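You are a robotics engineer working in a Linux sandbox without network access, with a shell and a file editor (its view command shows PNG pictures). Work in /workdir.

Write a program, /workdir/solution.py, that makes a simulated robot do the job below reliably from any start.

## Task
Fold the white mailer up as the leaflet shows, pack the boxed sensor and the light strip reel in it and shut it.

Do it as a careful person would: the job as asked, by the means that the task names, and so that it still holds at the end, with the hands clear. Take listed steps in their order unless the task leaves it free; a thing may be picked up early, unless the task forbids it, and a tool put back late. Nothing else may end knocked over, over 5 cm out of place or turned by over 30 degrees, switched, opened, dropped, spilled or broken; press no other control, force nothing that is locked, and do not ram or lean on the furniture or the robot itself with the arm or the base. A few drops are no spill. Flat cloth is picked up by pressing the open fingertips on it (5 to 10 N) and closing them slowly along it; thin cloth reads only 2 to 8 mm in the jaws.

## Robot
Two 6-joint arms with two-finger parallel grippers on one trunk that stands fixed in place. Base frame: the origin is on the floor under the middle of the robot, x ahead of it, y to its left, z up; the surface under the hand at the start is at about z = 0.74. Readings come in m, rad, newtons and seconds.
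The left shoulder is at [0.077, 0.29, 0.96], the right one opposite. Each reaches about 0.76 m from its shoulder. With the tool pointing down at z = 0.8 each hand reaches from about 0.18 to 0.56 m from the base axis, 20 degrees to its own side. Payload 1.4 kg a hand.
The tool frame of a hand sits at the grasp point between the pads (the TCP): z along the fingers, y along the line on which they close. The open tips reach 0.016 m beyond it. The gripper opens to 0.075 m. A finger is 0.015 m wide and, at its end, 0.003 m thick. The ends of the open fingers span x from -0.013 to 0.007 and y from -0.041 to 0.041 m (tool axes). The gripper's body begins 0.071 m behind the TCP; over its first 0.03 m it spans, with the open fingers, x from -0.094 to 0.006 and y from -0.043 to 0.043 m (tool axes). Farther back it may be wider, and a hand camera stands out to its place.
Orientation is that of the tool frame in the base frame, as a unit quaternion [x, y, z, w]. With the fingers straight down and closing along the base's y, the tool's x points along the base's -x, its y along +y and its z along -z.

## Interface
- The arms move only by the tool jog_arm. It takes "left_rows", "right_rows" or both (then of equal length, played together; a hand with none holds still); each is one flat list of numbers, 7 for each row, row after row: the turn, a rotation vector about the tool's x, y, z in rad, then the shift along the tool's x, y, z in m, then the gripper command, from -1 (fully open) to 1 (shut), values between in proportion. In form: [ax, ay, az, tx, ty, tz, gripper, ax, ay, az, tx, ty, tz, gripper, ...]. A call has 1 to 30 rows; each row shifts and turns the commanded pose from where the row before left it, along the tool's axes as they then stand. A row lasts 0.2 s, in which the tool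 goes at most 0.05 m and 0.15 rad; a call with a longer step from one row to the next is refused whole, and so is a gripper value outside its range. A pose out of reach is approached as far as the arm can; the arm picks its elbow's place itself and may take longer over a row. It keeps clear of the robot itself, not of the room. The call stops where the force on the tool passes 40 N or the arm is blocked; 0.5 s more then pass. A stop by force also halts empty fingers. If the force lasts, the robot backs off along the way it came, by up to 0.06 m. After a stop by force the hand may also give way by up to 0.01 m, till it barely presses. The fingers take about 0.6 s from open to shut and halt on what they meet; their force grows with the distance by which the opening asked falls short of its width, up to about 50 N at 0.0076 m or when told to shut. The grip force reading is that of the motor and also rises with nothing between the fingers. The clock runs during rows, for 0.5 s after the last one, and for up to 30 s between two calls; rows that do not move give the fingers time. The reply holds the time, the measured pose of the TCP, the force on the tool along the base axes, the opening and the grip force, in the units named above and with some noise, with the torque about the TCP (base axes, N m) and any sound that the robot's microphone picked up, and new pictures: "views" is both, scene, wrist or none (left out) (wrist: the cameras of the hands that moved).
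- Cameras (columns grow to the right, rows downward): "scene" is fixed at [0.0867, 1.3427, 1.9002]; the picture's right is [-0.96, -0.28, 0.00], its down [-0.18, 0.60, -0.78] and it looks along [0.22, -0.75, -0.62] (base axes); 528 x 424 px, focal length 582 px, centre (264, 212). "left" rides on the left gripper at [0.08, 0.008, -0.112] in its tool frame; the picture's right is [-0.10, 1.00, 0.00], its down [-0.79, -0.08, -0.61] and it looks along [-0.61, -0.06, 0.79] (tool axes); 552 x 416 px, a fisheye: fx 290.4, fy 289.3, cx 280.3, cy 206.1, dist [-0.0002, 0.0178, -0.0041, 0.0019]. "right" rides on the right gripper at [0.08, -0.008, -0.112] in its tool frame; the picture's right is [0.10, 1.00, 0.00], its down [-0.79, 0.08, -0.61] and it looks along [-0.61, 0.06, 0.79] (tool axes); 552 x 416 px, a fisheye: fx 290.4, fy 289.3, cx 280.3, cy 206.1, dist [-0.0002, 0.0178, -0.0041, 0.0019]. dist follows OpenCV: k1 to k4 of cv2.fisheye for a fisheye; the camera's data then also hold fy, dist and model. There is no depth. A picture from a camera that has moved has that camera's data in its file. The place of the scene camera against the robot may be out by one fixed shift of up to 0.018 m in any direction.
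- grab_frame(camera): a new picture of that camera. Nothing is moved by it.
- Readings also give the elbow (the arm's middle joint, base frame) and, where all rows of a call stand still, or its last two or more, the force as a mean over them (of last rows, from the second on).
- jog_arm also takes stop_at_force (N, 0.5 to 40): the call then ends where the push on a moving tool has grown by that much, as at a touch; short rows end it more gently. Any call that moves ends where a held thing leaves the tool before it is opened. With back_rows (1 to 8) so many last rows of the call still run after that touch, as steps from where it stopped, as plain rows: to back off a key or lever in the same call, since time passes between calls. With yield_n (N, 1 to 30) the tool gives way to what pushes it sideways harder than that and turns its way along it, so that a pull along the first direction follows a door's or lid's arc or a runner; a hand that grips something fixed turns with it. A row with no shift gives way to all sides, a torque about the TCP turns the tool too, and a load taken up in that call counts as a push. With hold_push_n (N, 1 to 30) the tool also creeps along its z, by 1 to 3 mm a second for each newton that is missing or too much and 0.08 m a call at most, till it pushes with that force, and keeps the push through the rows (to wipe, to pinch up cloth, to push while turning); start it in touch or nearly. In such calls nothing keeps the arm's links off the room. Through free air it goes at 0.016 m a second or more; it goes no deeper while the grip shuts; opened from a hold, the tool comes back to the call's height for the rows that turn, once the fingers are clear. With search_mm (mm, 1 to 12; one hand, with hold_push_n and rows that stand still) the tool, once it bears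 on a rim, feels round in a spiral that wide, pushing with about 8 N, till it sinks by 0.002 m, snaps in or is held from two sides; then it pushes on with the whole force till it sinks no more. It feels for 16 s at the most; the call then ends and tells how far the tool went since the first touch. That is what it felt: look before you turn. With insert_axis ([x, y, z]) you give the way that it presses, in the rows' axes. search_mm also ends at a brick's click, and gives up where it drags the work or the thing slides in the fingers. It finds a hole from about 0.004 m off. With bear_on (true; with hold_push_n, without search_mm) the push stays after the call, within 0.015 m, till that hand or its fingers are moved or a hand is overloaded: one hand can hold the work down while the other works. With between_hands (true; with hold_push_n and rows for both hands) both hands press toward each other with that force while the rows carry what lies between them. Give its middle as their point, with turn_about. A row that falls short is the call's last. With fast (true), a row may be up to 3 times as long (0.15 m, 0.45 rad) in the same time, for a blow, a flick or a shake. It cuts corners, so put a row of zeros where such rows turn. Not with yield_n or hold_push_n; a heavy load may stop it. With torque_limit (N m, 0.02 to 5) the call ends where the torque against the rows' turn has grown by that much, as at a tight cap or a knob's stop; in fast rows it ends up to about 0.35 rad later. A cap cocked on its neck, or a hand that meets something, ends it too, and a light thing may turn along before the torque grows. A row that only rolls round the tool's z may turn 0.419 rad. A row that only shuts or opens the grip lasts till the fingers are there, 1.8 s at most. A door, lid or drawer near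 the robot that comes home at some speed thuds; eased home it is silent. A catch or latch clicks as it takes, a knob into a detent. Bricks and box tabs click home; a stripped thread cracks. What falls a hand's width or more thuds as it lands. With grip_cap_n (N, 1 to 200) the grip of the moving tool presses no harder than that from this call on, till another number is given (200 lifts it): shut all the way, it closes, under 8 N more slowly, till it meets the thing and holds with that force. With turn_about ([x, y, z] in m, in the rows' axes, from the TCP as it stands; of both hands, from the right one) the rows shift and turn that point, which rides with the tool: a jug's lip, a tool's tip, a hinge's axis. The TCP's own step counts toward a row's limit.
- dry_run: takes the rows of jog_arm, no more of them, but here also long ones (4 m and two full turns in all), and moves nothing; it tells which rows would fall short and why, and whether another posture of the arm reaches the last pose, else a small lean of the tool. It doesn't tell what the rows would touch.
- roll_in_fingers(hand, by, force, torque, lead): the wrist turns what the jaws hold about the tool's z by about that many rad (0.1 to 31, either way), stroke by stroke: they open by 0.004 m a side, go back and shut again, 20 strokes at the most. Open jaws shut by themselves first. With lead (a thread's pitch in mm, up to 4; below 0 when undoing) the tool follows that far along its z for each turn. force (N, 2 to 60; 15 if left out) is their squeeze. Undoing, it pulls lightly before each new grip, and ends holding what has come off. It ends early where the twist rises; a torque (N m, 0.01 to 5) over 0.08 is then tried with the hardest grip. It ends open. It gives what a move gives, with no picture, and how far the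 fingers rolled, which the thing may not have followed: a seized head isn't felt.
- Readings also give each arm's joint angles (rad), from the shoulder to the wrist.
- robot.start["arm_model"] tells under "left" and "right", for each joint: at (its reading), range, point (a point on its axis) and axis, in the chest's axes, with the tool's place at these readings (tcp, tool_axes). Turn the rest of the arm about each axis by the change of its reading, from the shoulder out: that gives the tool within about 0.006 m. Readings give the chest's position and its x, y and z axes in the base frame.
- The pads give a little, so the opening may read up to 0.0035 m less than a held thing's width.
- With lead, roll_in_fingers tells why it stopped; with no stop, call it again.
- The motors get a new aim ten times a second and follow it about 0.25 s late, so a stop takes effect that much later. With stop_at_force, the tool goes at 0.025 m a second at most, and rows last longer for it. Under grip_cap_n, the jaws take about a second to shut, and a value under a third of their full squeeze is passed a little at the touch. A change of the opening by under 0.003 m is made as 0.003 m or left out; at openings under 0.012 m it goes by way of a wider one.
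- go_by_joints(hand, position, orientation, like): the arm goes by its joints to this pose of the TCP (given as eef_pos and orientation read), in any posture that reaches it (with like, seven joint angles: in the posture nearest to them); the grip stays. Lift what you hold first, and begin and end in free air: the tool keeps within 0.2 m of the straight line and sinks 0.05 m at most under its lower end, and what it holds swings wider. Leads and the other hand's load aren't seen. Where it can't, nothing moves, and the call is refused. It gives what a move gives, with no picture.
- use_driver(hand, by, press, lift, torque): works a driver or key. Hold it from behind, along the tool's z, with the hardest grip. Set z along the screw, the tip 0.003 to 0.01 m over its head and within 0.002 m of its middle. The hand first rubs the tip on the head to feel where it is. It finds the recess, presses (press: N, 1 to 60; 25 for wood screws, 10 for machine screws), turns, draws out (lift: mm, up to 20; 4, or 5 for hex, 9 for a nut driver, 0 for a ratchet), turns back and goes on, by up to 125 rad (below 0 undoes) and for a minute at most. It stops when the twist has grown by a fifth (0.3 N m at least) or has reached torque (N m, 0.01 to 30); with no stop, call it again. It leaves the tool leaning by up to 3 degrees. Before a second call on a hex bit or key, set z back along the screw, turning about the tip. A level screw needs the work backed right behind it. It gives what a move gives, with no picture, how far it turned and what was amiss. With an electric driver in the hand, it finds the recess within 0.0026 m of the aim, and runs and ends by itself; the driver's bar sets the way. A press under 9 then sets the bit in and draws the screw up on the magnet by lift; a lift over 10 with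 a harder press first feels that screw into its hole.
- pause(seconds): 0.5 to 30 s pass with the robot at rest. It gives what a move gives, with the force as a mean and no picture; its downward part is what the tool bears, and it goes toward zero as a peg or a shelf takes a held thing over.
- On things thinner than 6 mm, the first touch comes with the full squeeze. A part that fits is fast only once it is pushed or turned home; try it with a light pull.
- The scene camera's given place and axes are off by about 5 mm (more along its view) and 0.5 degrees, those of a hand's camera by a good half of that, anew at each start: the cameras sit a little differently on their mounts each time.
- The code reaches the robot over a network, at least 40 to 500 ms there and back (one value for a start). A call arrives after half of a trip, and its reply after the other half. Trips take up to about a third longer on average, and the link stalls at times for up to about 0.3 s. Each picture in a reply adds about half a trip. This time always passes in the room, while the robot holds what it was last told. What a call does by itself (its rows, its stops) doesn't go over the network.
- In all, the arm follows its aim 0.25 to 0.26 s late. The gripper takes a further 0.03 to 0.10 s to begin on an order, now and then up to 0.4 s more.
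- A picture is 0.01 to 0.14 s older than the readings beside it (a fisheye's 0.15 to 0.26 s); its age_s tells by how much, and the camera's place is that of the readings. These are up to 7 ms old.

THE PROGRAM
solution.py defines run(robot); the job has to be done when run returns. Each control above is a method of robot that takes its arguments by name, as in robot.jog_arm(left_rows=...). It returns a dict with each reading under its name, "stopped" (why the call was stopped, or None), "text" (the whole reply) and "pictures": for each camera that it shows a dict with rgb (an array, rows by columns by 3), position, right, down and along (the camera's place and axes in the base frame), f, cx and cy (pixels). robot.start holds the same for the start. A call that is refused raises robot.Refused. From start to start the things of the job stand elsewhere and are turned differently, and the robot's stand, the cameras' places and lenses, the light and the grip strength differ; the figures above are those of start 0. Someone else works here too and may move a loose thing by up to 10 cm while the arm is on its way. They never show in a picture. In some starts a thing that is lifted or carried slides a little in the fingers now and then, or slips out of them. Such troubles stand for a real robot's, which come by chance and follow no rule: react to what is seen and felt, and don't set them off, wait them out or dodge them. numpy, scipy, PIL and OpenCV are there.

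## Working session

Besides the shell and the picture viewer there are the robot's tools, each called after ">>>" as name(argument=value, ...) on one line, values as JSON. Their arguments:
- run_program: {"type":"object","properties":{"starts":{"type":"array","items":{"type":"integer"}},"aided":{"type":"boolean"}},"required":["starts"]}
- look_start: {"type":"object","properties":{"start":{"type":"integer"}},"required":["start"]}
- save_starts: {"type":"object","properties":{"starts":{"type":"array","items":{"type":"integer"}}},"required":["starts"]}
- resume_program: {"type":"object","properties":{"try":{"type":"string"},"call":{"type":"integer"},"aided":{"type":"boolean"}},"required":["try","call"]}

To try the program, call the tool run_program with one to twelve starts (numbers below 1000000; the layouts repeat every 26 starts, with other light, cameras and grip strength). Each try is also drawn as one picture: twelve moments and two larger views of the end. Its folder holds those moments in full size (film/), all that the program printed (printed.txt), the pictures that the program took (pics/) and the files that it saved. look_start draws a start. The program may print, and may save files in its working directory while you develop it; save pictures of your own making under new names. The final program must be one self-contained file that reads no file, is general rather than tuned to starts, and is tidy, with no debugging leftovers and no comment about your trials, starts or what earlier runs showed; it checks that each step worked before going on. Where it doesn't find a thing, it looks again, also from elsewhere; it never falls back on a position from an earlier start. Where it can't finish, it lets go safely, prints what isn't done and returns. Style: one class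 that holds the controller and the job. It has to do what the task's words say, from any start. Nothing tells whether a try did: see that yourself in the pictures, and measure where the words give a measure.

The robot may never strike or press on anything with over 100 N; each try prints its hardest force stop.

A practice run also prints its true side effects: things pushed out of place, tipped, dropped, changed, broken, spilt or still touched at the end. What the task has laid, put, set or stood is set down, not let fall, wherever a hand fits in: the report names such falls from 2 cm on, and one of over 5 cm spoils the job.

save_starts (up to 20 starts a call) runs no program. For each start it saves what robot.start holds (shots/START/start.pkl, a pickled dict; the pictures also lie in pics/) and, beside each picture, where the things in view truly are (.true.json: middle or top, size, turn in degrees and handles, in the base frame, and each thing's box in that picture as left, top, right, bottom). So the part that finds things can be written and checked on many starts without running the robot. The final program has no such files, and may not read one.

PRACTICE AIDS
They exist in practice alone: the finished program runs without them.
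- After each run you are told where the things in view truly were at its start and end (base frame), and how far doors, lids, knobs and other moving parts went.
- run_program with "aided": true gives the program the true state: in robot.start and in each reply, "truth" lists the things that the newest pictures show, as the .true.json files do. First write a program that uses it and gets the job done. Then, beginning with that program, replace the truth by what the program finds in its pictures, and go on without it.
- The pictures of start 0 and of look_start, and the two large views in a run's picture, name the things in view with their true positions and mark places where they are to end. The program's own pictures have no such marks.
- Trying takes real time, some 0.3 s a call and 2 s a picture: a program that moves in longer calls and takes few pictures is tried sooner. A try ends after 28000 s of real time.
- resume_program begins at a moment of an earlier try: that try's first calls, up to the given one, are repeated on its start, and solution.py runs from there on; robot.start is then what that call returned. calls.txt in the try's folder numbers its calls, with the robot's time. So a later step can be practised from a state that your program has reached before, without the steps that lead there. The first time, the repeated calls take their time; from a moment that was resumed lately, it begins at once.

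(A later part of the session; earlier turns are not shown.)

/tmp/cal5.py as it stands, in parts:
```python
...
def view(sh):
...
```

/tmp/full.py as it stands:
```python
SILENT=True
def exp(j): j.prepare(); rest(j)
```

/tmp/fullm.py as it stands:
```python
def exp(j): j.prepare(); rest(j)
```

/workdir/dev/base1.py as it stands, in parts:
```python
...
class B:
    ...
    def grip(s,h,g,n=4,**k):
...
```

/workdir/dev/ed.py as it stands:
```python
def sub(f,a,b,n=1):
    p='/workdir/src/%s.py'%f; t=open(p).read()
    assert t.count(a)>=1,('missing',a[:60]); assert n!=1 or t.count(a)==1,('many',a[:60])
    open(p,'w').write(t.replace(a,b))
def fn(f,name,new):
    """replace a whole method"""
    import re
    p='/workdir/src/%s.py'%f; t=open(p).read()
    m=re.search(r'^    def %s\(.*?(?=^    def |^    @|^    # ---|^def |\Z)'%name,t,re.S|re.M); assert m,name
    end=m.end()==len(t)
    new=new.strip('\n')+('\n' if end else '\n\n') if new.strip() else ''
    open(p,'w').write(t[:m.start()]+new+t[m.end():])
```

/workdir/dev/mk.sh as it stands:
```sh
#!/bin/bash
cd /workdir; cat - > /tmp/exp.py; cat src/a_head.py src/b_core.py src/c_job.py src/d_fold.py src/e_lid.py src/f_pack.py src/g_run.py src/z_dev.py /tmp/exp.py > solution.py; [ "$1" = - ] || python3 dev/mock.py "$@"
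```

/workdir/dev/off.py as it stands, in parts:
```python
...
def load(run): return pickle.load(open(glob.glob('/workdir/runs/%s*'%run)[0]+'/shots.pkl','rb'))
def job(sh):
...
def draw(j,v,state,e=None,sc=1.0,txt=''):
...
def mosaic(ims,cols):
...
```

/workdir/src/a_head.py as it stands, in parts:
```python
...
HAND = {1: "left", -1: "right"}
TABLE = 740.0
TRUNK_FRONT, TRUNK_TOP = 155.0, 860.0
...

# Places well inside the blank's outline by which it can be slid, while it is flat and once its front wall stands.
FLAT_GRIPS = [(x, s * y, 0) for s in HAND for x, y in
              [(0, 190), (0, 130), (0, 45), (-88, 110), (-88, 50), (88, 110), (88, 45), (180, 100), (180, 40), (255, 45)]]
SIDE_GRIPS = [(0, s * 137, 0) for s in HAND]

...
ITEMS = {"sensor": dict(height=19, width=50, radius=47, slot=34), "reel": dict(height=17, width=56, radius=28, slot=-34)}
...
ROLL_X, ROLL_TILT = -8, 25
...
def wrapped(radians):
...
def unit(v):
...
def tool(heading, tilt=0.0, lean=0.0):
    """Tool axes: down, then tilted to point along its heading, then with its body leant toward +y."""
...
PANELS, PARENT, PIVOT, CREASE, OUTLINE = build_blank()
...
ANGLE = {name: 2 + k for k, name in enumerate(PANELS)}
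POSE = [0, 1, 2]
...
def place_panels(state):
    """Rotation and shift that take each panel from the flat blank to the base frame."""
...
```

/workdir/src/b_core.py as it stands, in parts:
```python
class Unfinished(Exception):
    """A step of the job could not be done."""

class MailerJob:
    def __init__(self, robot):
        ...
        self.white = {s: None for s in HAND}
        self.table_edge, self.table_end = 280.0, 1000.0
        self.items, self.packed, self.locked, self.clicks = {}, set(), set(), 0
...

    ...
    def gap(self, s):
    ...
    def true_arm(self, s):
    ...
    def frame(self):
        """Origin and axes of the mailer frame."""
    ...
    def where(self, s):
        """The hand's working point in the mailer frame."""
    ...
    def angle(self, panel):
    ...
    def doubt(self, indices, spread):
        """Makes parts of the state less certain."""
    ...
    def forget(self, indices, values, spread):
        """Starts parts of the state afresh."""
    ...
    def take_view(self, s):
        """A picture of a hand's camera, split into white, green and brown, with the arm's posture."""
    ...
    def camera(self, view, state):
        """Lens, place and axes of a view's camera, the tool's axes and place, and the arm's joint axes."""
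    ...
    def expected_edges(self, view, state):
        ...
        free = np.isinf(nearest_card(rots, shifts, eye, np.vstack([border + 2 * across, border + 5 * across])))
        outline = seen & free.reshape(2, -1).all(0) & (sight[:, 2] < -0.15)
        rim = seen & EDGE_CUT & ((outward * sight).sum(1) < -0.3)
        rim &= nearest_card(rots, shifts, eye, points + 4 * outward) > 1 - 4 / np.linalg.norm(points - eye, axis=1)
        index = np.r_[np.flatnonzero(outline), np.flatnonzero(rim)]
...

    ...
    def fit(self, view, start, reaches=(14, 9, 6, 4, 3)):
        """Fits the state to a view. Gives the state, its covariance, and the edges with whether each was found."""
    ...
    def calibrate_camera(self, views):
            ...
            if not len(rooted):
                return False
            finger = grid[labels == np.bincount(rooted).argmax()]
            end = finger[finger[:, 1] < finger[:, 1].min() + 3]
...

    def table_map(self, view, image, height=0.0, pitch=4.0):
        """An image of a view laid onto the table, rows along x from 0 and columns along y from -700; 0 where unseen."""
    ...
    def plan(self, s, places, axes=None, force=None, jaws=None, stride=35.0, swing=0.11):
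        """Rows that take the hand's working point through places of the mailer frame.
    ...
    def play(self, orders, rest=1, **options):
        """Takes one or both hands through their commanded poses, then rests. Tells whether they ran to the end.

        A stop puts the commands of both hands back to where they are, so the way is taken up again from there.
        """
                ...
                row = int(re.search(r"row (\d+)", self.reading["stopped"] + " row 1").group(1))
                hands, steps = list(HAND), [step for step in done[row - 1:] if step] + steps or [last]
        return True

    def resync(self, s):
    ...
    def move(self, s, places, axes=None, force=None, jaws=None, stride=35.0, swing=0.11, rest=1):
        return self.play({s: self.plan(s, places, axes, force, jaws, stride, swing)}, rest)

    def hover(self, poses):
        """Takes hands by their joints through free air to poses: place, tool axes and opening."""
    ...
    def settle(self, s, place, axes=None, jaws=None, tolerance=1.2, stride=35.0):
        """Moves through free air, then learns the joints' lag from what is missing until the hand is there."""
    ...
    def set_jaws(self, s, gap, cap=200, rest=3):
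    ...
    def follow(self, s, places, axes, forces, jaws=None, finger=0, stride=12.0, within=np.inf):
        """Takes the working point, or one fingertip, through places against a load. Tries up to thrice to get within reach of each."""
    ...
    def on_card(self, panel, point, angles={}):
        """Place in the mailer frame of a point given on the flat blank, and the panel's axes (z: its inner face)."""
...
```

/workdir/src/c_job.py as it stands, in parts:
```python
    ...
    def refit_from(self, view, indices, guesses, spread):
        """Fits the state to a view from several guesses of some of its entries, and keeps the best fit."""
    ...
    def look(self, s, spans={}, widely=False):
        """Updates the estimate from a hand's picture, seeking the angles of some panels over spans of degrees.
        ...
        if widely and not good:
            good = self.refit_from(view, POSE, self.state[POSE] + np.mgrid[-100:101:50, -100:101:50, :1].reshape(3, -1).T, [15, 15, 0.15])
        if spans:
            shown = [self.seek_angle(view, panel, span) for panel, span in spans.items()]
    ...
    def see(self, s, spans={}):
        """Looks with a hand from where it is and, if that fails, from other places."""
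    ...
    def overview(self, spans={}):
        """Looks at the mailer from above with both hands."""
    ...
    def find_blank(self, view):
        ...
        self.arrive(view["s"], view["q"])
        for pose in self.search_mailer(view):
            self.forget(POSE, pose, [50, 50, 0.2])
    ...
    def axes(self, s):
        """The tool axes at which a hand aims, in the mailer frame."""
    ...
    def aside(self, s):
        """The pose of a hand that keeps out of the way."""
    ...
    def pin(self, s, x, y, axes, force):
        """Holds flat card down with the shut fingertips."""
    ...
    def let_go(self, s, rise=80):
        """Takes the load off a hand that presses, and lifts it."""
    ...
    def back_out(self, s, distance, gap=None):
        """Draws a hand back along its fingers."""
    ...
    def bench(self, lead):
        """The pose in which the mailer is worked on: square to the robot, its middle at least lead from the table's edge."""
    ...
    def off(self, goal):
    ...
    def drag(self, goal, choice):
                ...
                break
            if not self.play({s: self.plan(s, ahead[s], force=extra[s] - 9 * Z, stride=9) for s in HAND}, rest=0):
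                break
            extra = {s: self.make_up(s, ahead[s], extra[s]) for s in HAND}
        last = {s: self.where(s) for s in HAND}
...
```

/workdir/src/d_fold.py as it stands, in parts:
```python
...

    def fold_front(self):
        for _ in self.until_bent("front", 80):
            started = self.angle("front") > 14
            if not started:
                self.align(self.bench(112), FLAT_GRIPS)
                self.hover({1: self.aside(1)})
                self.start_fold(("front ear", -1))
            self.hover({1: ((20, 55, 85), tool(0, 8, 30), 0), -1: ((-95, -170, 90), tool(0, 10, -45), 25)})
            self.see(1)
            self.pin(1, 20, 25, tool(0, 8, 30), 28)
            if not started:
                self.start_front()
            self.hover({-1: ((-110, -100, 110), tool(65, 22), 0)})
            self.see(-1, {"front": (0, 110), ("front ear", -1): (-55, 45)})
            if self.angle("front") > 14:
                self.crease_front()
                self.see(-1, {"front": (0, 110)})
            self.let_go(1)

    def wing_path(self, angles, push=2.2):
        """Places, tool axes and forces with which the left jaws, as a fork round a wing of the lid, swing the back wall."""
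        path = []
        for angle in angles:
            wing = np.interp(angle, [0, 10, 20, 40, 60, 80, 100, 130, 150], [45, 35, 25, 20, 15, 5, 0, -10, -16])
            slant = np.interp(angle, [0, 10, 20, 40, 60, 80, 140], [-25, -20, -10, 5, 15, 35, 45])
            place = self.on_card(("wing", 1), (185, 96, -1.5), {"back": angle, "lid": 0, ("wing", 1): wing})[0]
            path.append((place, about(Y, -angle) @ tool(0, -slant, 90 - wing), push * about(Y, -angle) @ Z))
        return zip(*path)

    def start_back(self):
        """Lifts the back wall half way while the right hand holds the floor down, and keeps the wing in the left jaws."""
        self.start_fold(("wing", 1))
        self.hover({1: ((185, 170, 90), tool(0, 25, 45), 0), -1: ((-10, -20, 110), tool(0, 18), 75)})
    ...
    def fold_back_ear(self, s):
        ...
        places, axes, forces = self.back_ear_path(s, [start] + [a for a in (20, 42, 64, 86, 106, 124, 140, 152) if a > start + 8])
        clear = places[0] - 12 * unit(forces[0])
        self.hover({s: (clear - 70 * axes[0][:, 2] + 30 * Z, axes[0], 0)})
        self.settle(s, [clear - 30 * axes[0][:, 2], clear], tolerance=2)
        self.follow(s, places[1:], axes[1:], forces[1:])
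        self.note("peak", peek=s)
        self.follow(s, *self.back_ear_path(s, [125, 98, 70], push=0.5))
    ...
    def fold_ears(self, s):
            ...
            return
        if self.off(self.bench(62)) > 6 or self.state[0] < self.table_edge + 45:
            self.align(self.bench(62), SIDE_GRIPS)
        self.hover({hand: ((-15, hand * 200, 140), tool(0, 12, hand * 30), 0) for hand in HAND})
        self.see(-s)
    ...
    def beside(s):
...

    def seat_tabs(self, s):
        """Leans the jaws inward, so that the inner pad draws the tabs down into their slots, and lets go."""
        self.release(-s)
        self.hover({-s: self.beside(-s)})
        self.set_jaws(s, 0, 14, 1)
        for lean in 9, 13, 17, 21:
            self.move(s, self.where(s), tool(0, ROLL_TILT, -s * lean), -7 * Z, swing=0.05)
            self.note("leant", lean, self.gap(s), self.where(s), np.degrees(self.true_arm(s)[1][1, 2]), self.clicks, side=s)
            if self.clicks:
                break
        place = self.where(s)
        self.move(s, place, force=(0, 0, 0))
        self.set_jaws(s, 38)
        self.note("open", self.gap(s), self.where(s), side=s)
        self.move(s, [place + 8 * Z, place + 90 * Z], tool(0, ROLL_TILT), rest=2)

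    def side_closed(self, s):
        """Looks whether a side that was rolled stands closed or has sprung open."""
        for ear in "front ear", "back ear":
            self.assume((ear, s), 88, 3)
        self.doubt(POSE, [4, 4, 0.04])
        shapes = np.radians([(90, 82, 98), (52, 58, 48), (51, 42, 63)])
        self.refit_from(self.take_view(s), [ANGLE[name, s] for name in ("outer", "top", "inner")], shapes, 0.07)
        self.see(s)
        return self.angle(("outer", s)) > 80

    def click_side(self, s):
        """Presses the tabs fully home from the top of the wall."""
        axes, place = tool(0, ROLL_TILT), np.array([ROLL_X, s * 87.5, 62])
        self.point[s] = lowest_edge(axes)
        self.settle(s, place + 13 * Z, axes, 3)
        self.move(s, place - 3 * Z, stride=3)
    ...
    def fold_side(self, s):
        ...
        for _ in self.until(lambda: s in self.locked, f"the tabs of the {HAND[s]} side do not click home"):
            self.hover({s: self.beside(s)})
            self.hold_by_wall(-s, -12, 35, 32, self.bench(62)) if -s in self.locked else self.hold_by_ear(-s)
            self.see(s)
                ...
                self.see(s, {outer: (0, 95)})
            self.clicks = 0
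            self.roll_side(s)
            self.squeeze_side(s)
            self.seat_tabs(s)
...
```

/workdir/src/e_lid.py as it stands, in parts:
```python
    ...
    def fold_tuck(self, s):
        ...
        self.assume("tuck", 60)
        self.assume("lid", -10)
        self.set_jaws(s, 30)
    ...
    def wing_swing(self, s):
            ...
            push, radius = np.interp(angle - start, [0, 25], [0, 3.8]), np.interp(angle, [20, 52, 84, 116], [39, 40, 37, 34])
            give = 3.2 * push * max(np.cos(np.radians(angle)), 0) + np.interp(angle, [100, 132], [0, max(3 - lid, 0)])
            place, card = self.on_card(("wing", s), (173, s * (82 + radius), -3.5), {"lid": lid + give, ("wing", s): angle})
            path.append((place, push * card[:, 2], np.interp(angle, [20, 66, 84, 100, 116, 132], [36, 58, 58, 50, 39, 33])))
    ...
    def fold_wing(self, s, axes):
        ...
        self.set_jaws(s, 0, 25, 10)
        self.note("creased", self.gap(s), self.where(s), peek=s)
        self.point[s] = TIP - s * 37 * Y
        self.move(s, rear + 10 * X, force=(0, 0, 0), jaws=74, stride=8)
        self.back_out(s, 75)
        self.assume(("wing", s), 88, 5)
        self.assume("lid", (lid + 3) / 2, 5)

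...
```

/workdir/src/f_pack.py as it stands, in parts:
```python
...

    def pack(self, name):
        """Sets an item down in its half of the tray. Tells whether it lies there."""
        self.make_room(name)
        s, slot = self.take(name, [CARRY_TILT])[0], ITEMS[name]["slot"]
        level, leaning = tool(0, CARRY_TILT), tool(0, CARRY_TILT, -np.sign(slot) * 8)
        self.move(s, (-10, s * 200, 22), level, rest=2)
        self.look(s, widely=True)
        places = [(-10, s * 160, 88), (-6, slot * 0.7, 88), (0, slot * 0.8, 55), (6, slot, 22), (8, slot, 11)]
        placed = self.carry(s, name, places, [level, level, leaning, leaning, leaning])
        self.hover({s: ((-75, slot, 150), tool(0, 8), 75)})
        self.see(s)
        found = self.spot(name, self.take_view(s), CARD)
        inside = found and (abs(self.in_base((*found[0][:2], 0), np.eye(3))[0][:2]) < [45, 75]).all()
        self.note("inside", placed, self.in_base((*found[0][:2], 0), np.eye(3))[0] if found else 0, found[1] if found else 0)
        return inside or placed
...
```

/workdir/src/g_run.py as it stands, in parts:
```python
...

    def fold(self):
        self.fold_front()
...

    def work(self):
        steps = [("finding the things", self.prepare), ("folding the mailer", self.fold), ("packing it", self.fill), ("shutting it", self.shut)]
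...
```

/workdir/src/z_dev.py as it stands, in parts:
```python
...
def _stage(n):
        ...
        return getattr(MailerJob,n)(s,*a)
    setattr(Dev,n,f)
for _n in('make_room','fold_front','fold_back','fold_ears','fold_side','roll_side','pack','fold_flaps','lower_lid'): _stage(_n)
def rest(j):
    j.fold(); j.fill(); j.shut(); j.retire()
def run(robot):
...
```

```bash
cd /workdir; mkdir -p old/src_104; cp src/* old/src_104/; grep -n "OUTLINE\|LABELS" src/a_head.py; python3 - <<'E'
exec(open('/workdir/dev/ed.py').read())
# back ear
sub('d_fold','''        clear = places[0] - 12 * unit(forces[0])
''','''        clear = places[0] - 24 * unit(forces[0])
''')
sub('d_fold','''        self.settle(s, [clear - 30 * axes[0][:, 2], clear], tolerance=2)
        self.follow(s, places[1:], axes[1:], forces[1:])
        self.note("peak", peek=s)''','''        self.settle(s, [clear - 30 * axes[0][:, 2], clear], tolerance=2, stride=20)
        self.move(s, places[0], stride=12, rest=0)
        self.follow(s, places[1:], axes[1:], forces[1:])
        self.note("peak", peek=s)''')
# front
fn('d_fold','fold_front','''
    def fold_front(self):
        """The left hand holds the floor down: for the crease far back, so that the floor can tip when an ear catches."""
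        holding = tool(0, 8, 30)
        for _ in self.until_bent("front", 80):
            if self.angle("front") > 14:
                self.align(self.bench(62), REAR_GRIPS, slack=4)
            else:
                self.align(self.bench(112), FLAT_GRIPS)
                self.hover({1: self.aside(1)})
                self.start_fold(("front ear", -1))
                self.hover({1: ((20, 55, 85), holding, 0), -1: ((-95, -170, 90), tool(0, 10, -45), 25)})
                self.see(1)
                self.pin(1, 20, 25, holding, 28)
                self.start_front()
                self.let_go(1, 45)
            self.hover({1: ((38, 35, 60), holding, 0), -1: ((-110, -100, 110), tool(65, 22), 0)})
            self.see(-1, {"front": (0, 110), ("front ear", -1): (-55, 45)})
            if self.angle("front") > 14:
                self.look(1)
                self.pin(1, 38, 18, holding, 25)
                self.crease_front()
                self.see(-1, {"front": (0, 110), ("front ear", -1): (-55, 45)})
                self.let_go(1)

    def start_sides(self):
        """Starts the folds of both inner walls while the back wall is not yet in the way."""
        self.align(self.bench(62), REAR_GRIPS if self.angle(("inner", -1)) < 5 else SIDE_GRIPS)
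        for s in -1, 1:
            self.hover({-s: self.aside(-s)})
            self.start_fold(("inner", s))
''')
sub('a_head','''SIDE_GRIPS = [(0, s * 137, 0) for s in HAND]''','''REAR_GRIPS = [grip for grip in FLAT_GRIPS if grip[0] >= 0]
SIDE_GRIPS = [(0, s * 137, 0) for s in HAND]''')
sub('a_head','''by which it can be slid, while it is flat and once its front wall stands.''','''by which it can be slid: while it is flat, once its front wall stands, and after that.''')
fn('c_job','align','''
    def align(self, goal, grips, slack=1):
        """Slides the blank to a pose, unless it is off by less than the slack."""
        for attempt in range(8):
            if self.off(goal) < (1 + attempt / 6 if attempt else slack):
                return
            self.drag(goal, grips)
            self.overview()
        raise Unfinished("the blank could not be slid into place")
''')
sub('d_fold','''        if self.off(self.bench(62)) > 6 or self.state[0] < self.table_edge + 45:
            self.align(self.bench(62), SIDE_GRIPS)
''','''        self.align(self.bench(62), SIDE_GRIPS, slack=6 if self.state[0] > self.table_edge + 40 else 1)
''')
sub('c_job','''            if not self.play({s: self.plan(s, ahead[s], force=extra[s] - 9 * Z, stride=9) for s in HAND}, rest=0):
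                break
''','''            self.play({s: self.plan(s, ahead[s], force=extra[s] - 9 * Z, stride=9) for s in HAND}, rest=0)
''')
# seat tabs
fn('d_fold','seat_tabs','''
    def seat_tabs(self, s):
        """Leans the jaws inward, so that the inner pad draws the tabs down into their slots, and lets go.

        The mailer has to be free to slide along as the wrist gives way.
        """
        self.release(-s)
        self.hover({-s: self.beside(-s)})
        self.set_jaws(s, 0, 14, 1)
        start = self.where(s)
        for lean in 9, 13, 17, 21, 24:
            self.move(s, start, tool(0, ROLL_TILT, -s * lean), -7 * Z, swing=0.05, rest=2)
            self.note("leant", lean, self.gap(s), self.where(s), np.degrees(self.true_arm(s)[1][1, 2]), self.clicks, side=s)
            if self.clicks:
                break
        self.move(s, start, tool(0, ROLL_TILT, -s * 4), (0, 0, 0), swing=0.08)
        self.state[:2] += (self.frame()[1] @ (self.where(s) - start))[:2]
        self.set_jaws(s, 38)
        self.note("open", self.gap(s), self.where(s), side=s)
        self.move(s, self.where(s) + np.outer([8, 90], Z), tool(0, ROLL_TILT), rest=2)
''')
fn('d_fold','side_closed','''
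    def side_closed(self, s):
        """Looks whether a side that was rolled stands closed or has sprung open."""
        for ear in "front ear", "back ear":
            self.assume((ear, s), 88, 3)
        panels = [ANGLE[name, s] for name in ("outer", "top", "inner")]
        shapes = np.radians([(90, 82, 98), (52, 58, 48), (51, 42, 63), (44, 8, 24)])
        self.forget(panels, shapes[0 if self.clicks else 1], 0.07)
        self.doubt(POSE, [6, 6, 0.05])
        if not self.refit_from(self.take_view(s), panels, shapes, 0.07):
            self.see(s)
            self.refit_from(self.take_view(s), panels, shapes, 0.07)
        self.see(s)
        return self.angle(("outer", s)) > 80
''')
# wing
sub('e_lid','''give = 3.2 * push *''','''give = 2.6 * push *''')
sub('e_lid','''            place, card = self.on_card(("wing", s), (173, s * (82 + radius), -3.5), {"lid": lid + give, ("wing", s): angle})''',
'''            point = np.interp(angle, [52, 100], [163, 173]), s * (82 + radius), -3.5
            place, card = self.on_card(("wing", s), point, {"lid": lid + give, ("wing", s): angle})''')
sub('e_lid','''        self.note("creased", self.gap(s), self.where(s), peek=s)
''','''        self.note("creased", self.gap(s), self.where(s), peek=s)
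        self.assume(("wing", s), *((88, 5) if self.gap(s) > 3.8 else (22, 12)))
''')
sub('e_lid','''        self.assume(("wing", s), 88, 5)
        self.assume("lid"''','''        self.assume("lid"''')
# looking
sub('c_job','''            good = self.refit_from(view, POSE, self.state[POSE] + np.mgrid[-100:101:50, -100:101:50, :1].reshape(3, -1).T, [15, 15, 0.15])
        if spans:''','''            good = self.refit_from(view, POSE, self.search_mailer(view, 60), [15, 15, 0.1])
        if spans and good:''')
sub('c_job','for pose in self.search_mailer(view):','for pose in self.search_mailer(view, 180):')
fn('b_core','search_mailer','''
    def silhouette(self, eye, pose):
        """The part of the table that the mailer hides from an eye, in cells of 4 mm round the middle of its floor."""
        state, hidden = self.state.copy(), np.zeros((171, 171), np.float32)
        state[POSE] = pose
        for rot, shift, outline in zip(*place_panels(state), OUTLINE):
            rays = outline @ rot[:, :2].T + shift - eye
            corners = eye[:2] - pose[:2] + rays[:, :2] * (TABLE - eye[2]) / np.minimum(rays[:, 2:], -40)
            cv2.fillPoly(hidden, [np.int32(np.round((corners[:, ::-1] / 4 + 85) * 16))], 1, shift=4)
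        return hidden

    def search_mailer(self, view, swing):
        """Poses, turned by up to swing degrees, at which the mailer as it is folded covers the picture's white best, best first."""
        card = (view["white"] > 0.45) & (abs(view["green"]) < 0.35)
        evidence, eye = self.table_map(view, card * 1.0 - (view["green"] > 0.45)), self.camera(view, self.state)[1]
        found = []
        for heading in self.state[2] + np.radians(np.arange(-swing, swing, 4)):
            pose = np.r_[self.state[:2], heading]
            for _ in range(2):
                inside = self.silhouette(eye, pose)
                shape = inside - 1.5 * (cv2.dilate(inside, np.ones((11, 11), np.uint8)) - inside)
                score = cv2.filter2D(evidence, -1, shape, borderType=cv2.BORDER_CONSTANT)
                pose = np.r_[4.0 * np.array(np.unravel_index(score.argmax(), score.shape)) - [0, 700], wrapped(heading)]
            found.append((score.max(), *pose))
        peaks = [f for i, f in enumerate(found) if f[0] >= max(found[i - 1][0], found[(i + 1) % len(found)][0])]
        return [np.array(f[1:]) for f in sorted(peaks, reverse=True)[:3]]
''')
E
python3 - <<'E'
exec(open('/workdir/dev/off.py').read())
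np.set_printoptions(precision=1,suppress=True,linewidth=200)
for run,ks in (('104_start27',(31,32,33,34,36)),('104_start41',(50,51,52,53)),('104_start34',(0,1,59,60,69,84,93))):
    S=load(run)
    for k in ks:
        j,s,v=job(S[k]); t=time.time(); m=S[k]['truth'].get('white mailer')
        if run=='104_start41': j.assume('back',78)
        if k>80: j.state[:3]+=60,-70,0.4
        P=j.search_mailer(v,180 if k<2 else 60); t1=time.time()-t
        g=j.refit_from(v,POSE,P,[15,15,0.1])
        print(run,k,'true',np.round(m['centre'][:2],3),(m['yaw']+90) if m else 0,[(int(p[0]),int(p[1]),int(np.degrees(p[2]))) for p in P],g,j.state[:2].round(),np.degrees(j.state[2]).round(),'%.1f %.1fs'%(t1,time.time()-t))
E
```

```text
154:PANELS, PARENT, PIVOT, CREASE, OUTLINE = build_blank()
160:    for k, outline in enumerate(OUTLINE):
165:LABELS = draw_blank()
171:    for k, outline in enumerate(OUTLINE):
178:                beyond = LABELS[tuple(np.round(p + 2 * normal + 300).astype(int))]
219:    hit = (LABELS[at[..., 0], at[..., 1]] == np.arange(len(PANELS))[:, None]) & (along > 0)
104_start27 31 true [0.5 0.1] 39.0 [(480, 48, 38), (536, 204, -49), (468, 140, -1)] 173 [480.  51.] 38.0 0.3 0.6s
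104_start27 32 true [0.5 0.1] 39.0 [(480, 52, 38), (500, 132, -57), (500, 132, -5)] 280 [479.  52.] 39.0 0.3 0.5s
104_start27 33 true [0.5 0.1] 39.0 [(480, 48, 38), (532, 204, -49), (468, 140, -1)] 177 [480.  50.] 38.0 0.3 0.5s
104_start27 34 true [0.5 0.1] 39.0 [(476, 52, 38), (524, 212, -45), (464, 144, -1)] 187 [480.  53.] 39.0 0.3 0.5s
104_start27 36 true [0.5 0.1] 39.0 [(484, 52, 38), (532, 196, -53), (516, 200, -41)] 177 [482.  54.] 38.0 0.3 0.5s
104_start41 50 true [0.4 0. ] -13.0 [(664, 284, 57), (616, 204, 9), (488, 92, 25)] 0 [390.  -6.] 1.0 0.3 0.5s
104_start41 51 true [0.4 0. ] -13.0 [(356, 32, -10), (436, 44, 49), (424, 12, 25)] 0 [390.  -6.] 1.0 0.3 0.5s
104_start41 52 true [0.4 0. ] -13.0 [(196, -28, 49), (224, -52, 57), (196, 84, 9)] 0 [390.  -6.] 1.0 0.3 0.5s
104_start41 53 true [0.4 0. ] -13.0 [(344, 32, -10), (300, 8, 5), (260, -64, 25)] 0 [390.  -6.] 1.0 0.3 0.5s
104_start34 0 true [0.5 0.1] -69.0 [(452, 96, -63), (428, 12, 48), (452, -32, 68)] 270 [466. 112.] -67.0 0.8 1.1s
104_start34 1 true [0.5 0.1] -69.0 [(496, 104, -72), (564, 40, 172), (588, 20, 155)] 257 [485.  89.] -73.0 0.8 1.1s
104_start34 59 true [0.4 0.1] 3.0 [(428, 96, 4), (500, 168, 36), (500, 140, 44)] 146 [420. 117.] 1.0 0.3 0.5s
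104_start34 60 true [0.4 0.1] 3.0 [(428, 116, 4), (536, 180, 56), (568, 240, -19)] 0 [401.   4.] 0.0 0.3 0.6s
104_start34 69 true [ 0.4 -0.1] -1.0 [(424, -80, -3), (524, -132, -43), (520, -140, -35)] 217 [420. -81.] -2.0 0.3 0.5s
104_start34 84 true [ 0.4 -0.1] -1.0 [(416, -112, -2), (624, 0, 57), (612, -8, 69)] 175 [420. -84.] -2.0 0.3 0.5s
104_start34 93 true [0.4 0. ] 2.0 [(560, -84, 13), (576, -96, 21), (588, -96, 1)] 0 [464. -72.] 25.0 0.3 0.4s
```

```bash
cd /workdir; python3 - <<'E'
exec(open('/workdir/dev/off.py').read())
np.set_printoptions(precision=1,suppress=True,linewidth=200)
S=load('104_start41'); ims=[]
for k in 51,52,53:
    j,s,v=job(S[k]); j.assume('back',78,4); j.assume(('back ear',-1),13,4)
    j.forget(POSE,[352,34,-0.2],[15,15,.1]); st,cov,e=j.fit(v,j.state); o=~e['rim']
    print(k,st[:2],np.degrees(st[2]),e['found'].sum(),e['found'][o].mean(),{SHORT[p]:round(j.angle(p)) for p in PANELS[1:]})
    ims.append(draw(j,v,st,e,0.8))
mosaic(ims,3)
E
```

```text
51 [353.2  38.2] -12.672901270390316 133 0.5517241379310345 {'F': 92, 'B': 78, 'LID': 0, 'TUCK': 0, 'Lfe': -41, 'Lbe': 0, 'Lo': 0, 'Lt': 0, 'Li': 21, 'Lw': 5, 'Rfe': -41, 'Rbe': 13, 'Ro': 0, 'Rt': 0, 'Ri': 21, 'Rw': 0}
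52 [351.8  35.7] -12.4634330562798 84 0.3882978723404255 {'F': 92, 'B': 78, 'LID': 0, 'TUCK': 0, 'Lfe': -41, 'Lbe': 0, 'Lo': 0, 'Lt': 0, 'Li': 21, 'Lw': 5, 'Rfe': -41, 'Rbe': 13, 'Ro': 0, 'Rt': 0, 'Ri': 21, 'Rw': 0}
53 [351.4  35. ] -12.549879287004842 74 0.34951456310679613 {'F': 92, 'B': 78, 'LID': 0, 'TUCK': 0, 'Lfe': -41, 'Lbe': 0, 'Lo': 0, 'Lt': 0, 'Li': 21, 'Lw': 5, 'Rfe': -41, 'Rbe': 13, 'Ro': 0, 'Rt': 0, 'Ri': 21, 'Rw': 0}
```

View /tmp/m.png

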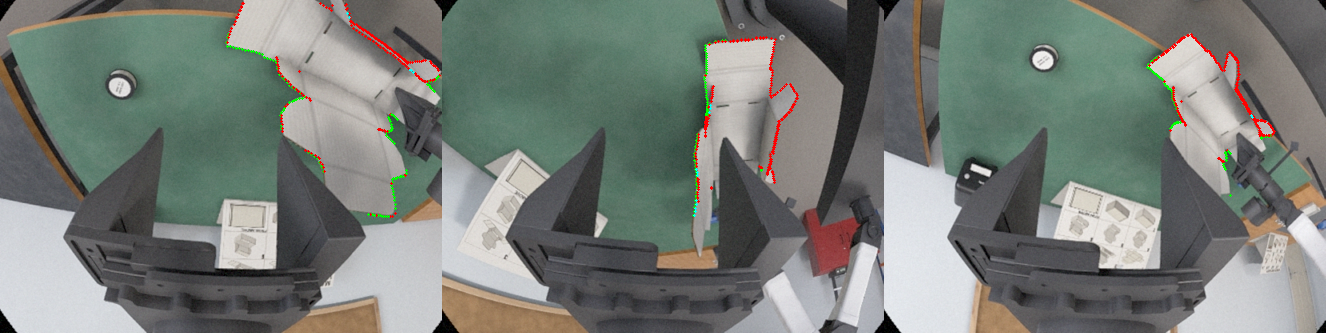

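```bash
cd /workdir; python3 - <<'E'
exec(open('/workdir/dev/ed.py').read())
sub('b_core','''        outline = seen & free.reshape(2, -1).all(0) & (sight[:, 2] < -0.15)
''','''        outline = seen & free.reshape(2, -1).all(0) & (sight[:, 2] < -0.15)
        outline &= (eye[0] - self.table_edge) * sight[:, 2] < (eye[2] - TABLE) * sight[:, 0]
''')
sub('b_core','self.table_edge, self.table_end = 280.0, 1000.0','self.table_edge, self.table_end = TRUNK_FRONT, 1000.0')
sub('b_core','''class MailerJob:''','''class Bumped(Unfinished):
    """A move was stopped by what a hand met."""


class MailerJob:''')
sub('b_core','''then rests. Tells whether they ran to the end.

        A stop puts the commands of both hands back to where they are, so the way is taken up again from there.''','''then rests.

        A stop puts the commands of both hands back to where they are. If it was only card that left the jaws, they go on.''')
sub('b_core','''                    return False
                row =''','''                    raise Bumped("a hand was stopped on its way")
                row =''')
sub('b_core',''' + steps or [last]
        return True
''',''' + steps or [last]
''')
sub('b_core','        return self.play({s: self.plan(s, places, axes, force, jaws, stride, swing)}, rest)','        self.play({s: self.plan(s, places, axes, force, jaws, stride, swing)}, rest)')
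sub('a_head','import re\n','import re\nfrom contextlib import suppress\n')
t=open('/workdir/src/g_run.py').read()
a=t.index('    def fold(self):'); b=t.index('    def work(self):')
t=t[:a]+'''    def attempt(self, step, spans, *arguments):
        """Does a step. If it goes wrong, draws back, seeks the angles of the panels that it bends, and begins it again."""
        for _ in range(2):
            try:
                return step(*arguments)
            except Unfinished as trouble:
                print(f"Looking again because {trouble}.")
            self.retire()
            self.doubt(POSE, [15, 15, 0.1])
            self.overview(spans)
        return step(*arguments)

    def fold(self):
        self.attempt(self.fold_front, {"front": (0, 110), ("front ear", -1): (-55, 45)})
        self.attempt(self.start_sides, {("inner", s): (0, 45) for s in HAND})
        self.attempt(self.fold_back, {"back": (0, 110), ("wing", 1): (-30, 50)})
        for s in -1, 1:
            self.attempt(self.fold_ears, {"back": (40, 110), ("back ear", s): (-10, 110), ("front ear", s): (-55, 110)}, s)
        for s in -1, 1:
            self.attempt(self.fold_side, {("outer", s): (0, 95)}, s)

    def fill(self):
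        for name in ITEMS:
            self.attempt(self.pack, {}, name)

    def shut(self):
        for s in HAND:
            self.attempt(self.fold_flaps, {"lid": (-35, 35), "tuck": (0, 100), ("wing", s): (-30, 110)}, s)
        self.attempt(self.close_lid, {"lid": (-20, 92)})

    def retire(self):
        """Lets go of everything and takes both hands out of the way."""
        for s in HAND:
            with suppress(Bumped):
                self.move(s, self.where(s), force=(0, 0, 0), rest=0)
                self.set_jaws(s, min(max(self.gap(s) + 20, self.jaws[s]), 75))
            with suppress(Bumped):
                if self.where(s)[2] < 170:
                    self.back_out(s, 55)
                    self.let_go(s, np.clip(130 - self.where(s)[2], 10, 90))
        for s in HAND:
            with suppress(Bumped):
                self.hover({s: self.aside(s)})

'''+t[b:]
open('/workdir/src/g_run.py','w').write(t)
fn('e_lid','shut','''
    def close_lid(self):
        for _ in self.until_bent("lid", 85, tries=3):
            self.hover({1: ((-10, 170, 230), tool(-80, 30), 70), -1: ((-40, -230, 180), tool(30, 20), 75)})
            self.see(-1)
            self.see(1)
            self.lower_lid(1)
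            self.hover({1: ((-20, 170, 150), tool(-75, 55), 75)})
            self.see(1, {"lid": (-10, 92)})
''')
fn('f_pack','fill','''
    def pack(self, name):
        for _ in self.until(lambda: name in self.packed, f"the {name} does not stay in the jaws"):
            if self.put_in(name):
                self.packed.add(name)
''')
sub('f_pack','''    def pack(self, name):
        """Sets''','''    def put_in(self, name):
        """Sets''')
sub('z_dev',"('make_room','fold_front','fold_back',","('make_room','fold_front','start_sides','fold_back',")
sub('z_dev','''def rest(j):
    j.fold(); j.fill(); j.shut(); j.retire()''','''def rest(j,first=''):
    real=j.attempt; on=[not first]
    def attempt(step,spans,*a):
        name=step.__name__ if step.__name__!='f' else step.nick
        on[0]|=name+''.join(map(str,a))==first
        if on[0]: real(step,spans,*a)
    j.attempt=attempt
    j.fold(); j.fill(); j.shut(); j.retire()''')
sub('z_dev','    setattr(Dev,n,f)','    f.nick=n; setattr(Dev,n,f)')
E
dev/mk.sh 15 < /tmp/fullm.py | cut -c1-110 | head -24
```

```text
== make_room('sensor') t=4 [470. 102.] 
== make_room('reel') t=42 [470. 102.] 
== fold_front t=64 [470. 102.] 
shovel:1022 r Rfe=5 Ri=3
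shovel:1024 r Rfe=5 Ri=1
== start_sides t=179 [437.   2.] 
== fold_back t=245 [404.   0.] 
start_back:1160 r cmdhand=3
shovel:1022 l Lw=2 Li=3
shovel:1024 l Lw=2 Li=1
fold_back:1184 l Lw=3
== fold_ears(-1) t=328 [404.   0.] 
fold_back_ear:1212 r Rbe=5
fold_back_ear:1213 r Rbe=5 Rw=1
fold_back_ear:1215 r Rw=1
fold_front_ear:1243 r Rw=1 LID=2
== fold_ears(1) t=376 [404.   0.] 
fold_back_ear:1212 l Lbe=4
fold_back_ear:1213 l Lw=1 Lbe=4
fold_back_ear:1215 l Lw=1
fold_front_ear:1240 l Lw=5
fold_front_ear:1243 l Lw=1 LID=2
== fold_side(-1) t=426 [404.   0.] 
hold_by_ear:1286 l Lw=5
```

```bash
cd /workdir; python3 - <<'E'
exec(open('/workdir/dev/ed.py').read())
sub('d_fold','''            self.see(s)
            for _ in self.until_bent(outer, 25):''','''            self.side_closed(s) if self.angle(outer) > 25 else self.see(s)
            for _ in self.until_bent(outer, 25):''')
sub('d_fold','''            self.hover({s: self.beside(s)})
            self.hold_by_wall(''','''            self.clicks = 0
            self.hover({s: self.beside(s)})
            self.hold_by_wall(''')
sub('d_fold','''            self.clicks = 0
            self.roll_side(s)''','''            self.roll_side(s)''')
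sub('f_pack','''        placed = self.carry(s, name, places, [level, level, leaning, leaning, leaning])
''','''        try:
            placed = self.carry(s, name, places, [level, level, leaning, leaning, leaning])
        except Bumped:
            self.carry(s, name, [(*self.where(s)[:2], 100), *((-10, s * 220, z) for z in (100, 20, 5))], level)
            raise
''')
E
dev/mk.sh 15 < /tmp/fullm.py | tail -1; dev/mk.sh - < /tmp/full.py; cat > dev/sum.sh <<'E'
#!/bin/bash
# condensed log: sum.sh RUN [from] [to]
awk "/${2:-.}/,/${3:-^NEVER}/" /workdir/runs/$1*/log.txt | sed 's/ [LR][ti]=[0-9]*([0-9]*)!//g; s/stopped in row [0-9]* //; s/(the readings.*//; s/; the commanded pose.*//' | grep -v "^   gap \|rocked\|hover\|land\|^   open\|expected\|^   peak$" | cut -c1-${W:-130}
E
chmod +x dev/sum.sh
```

```text
mock t=789
```

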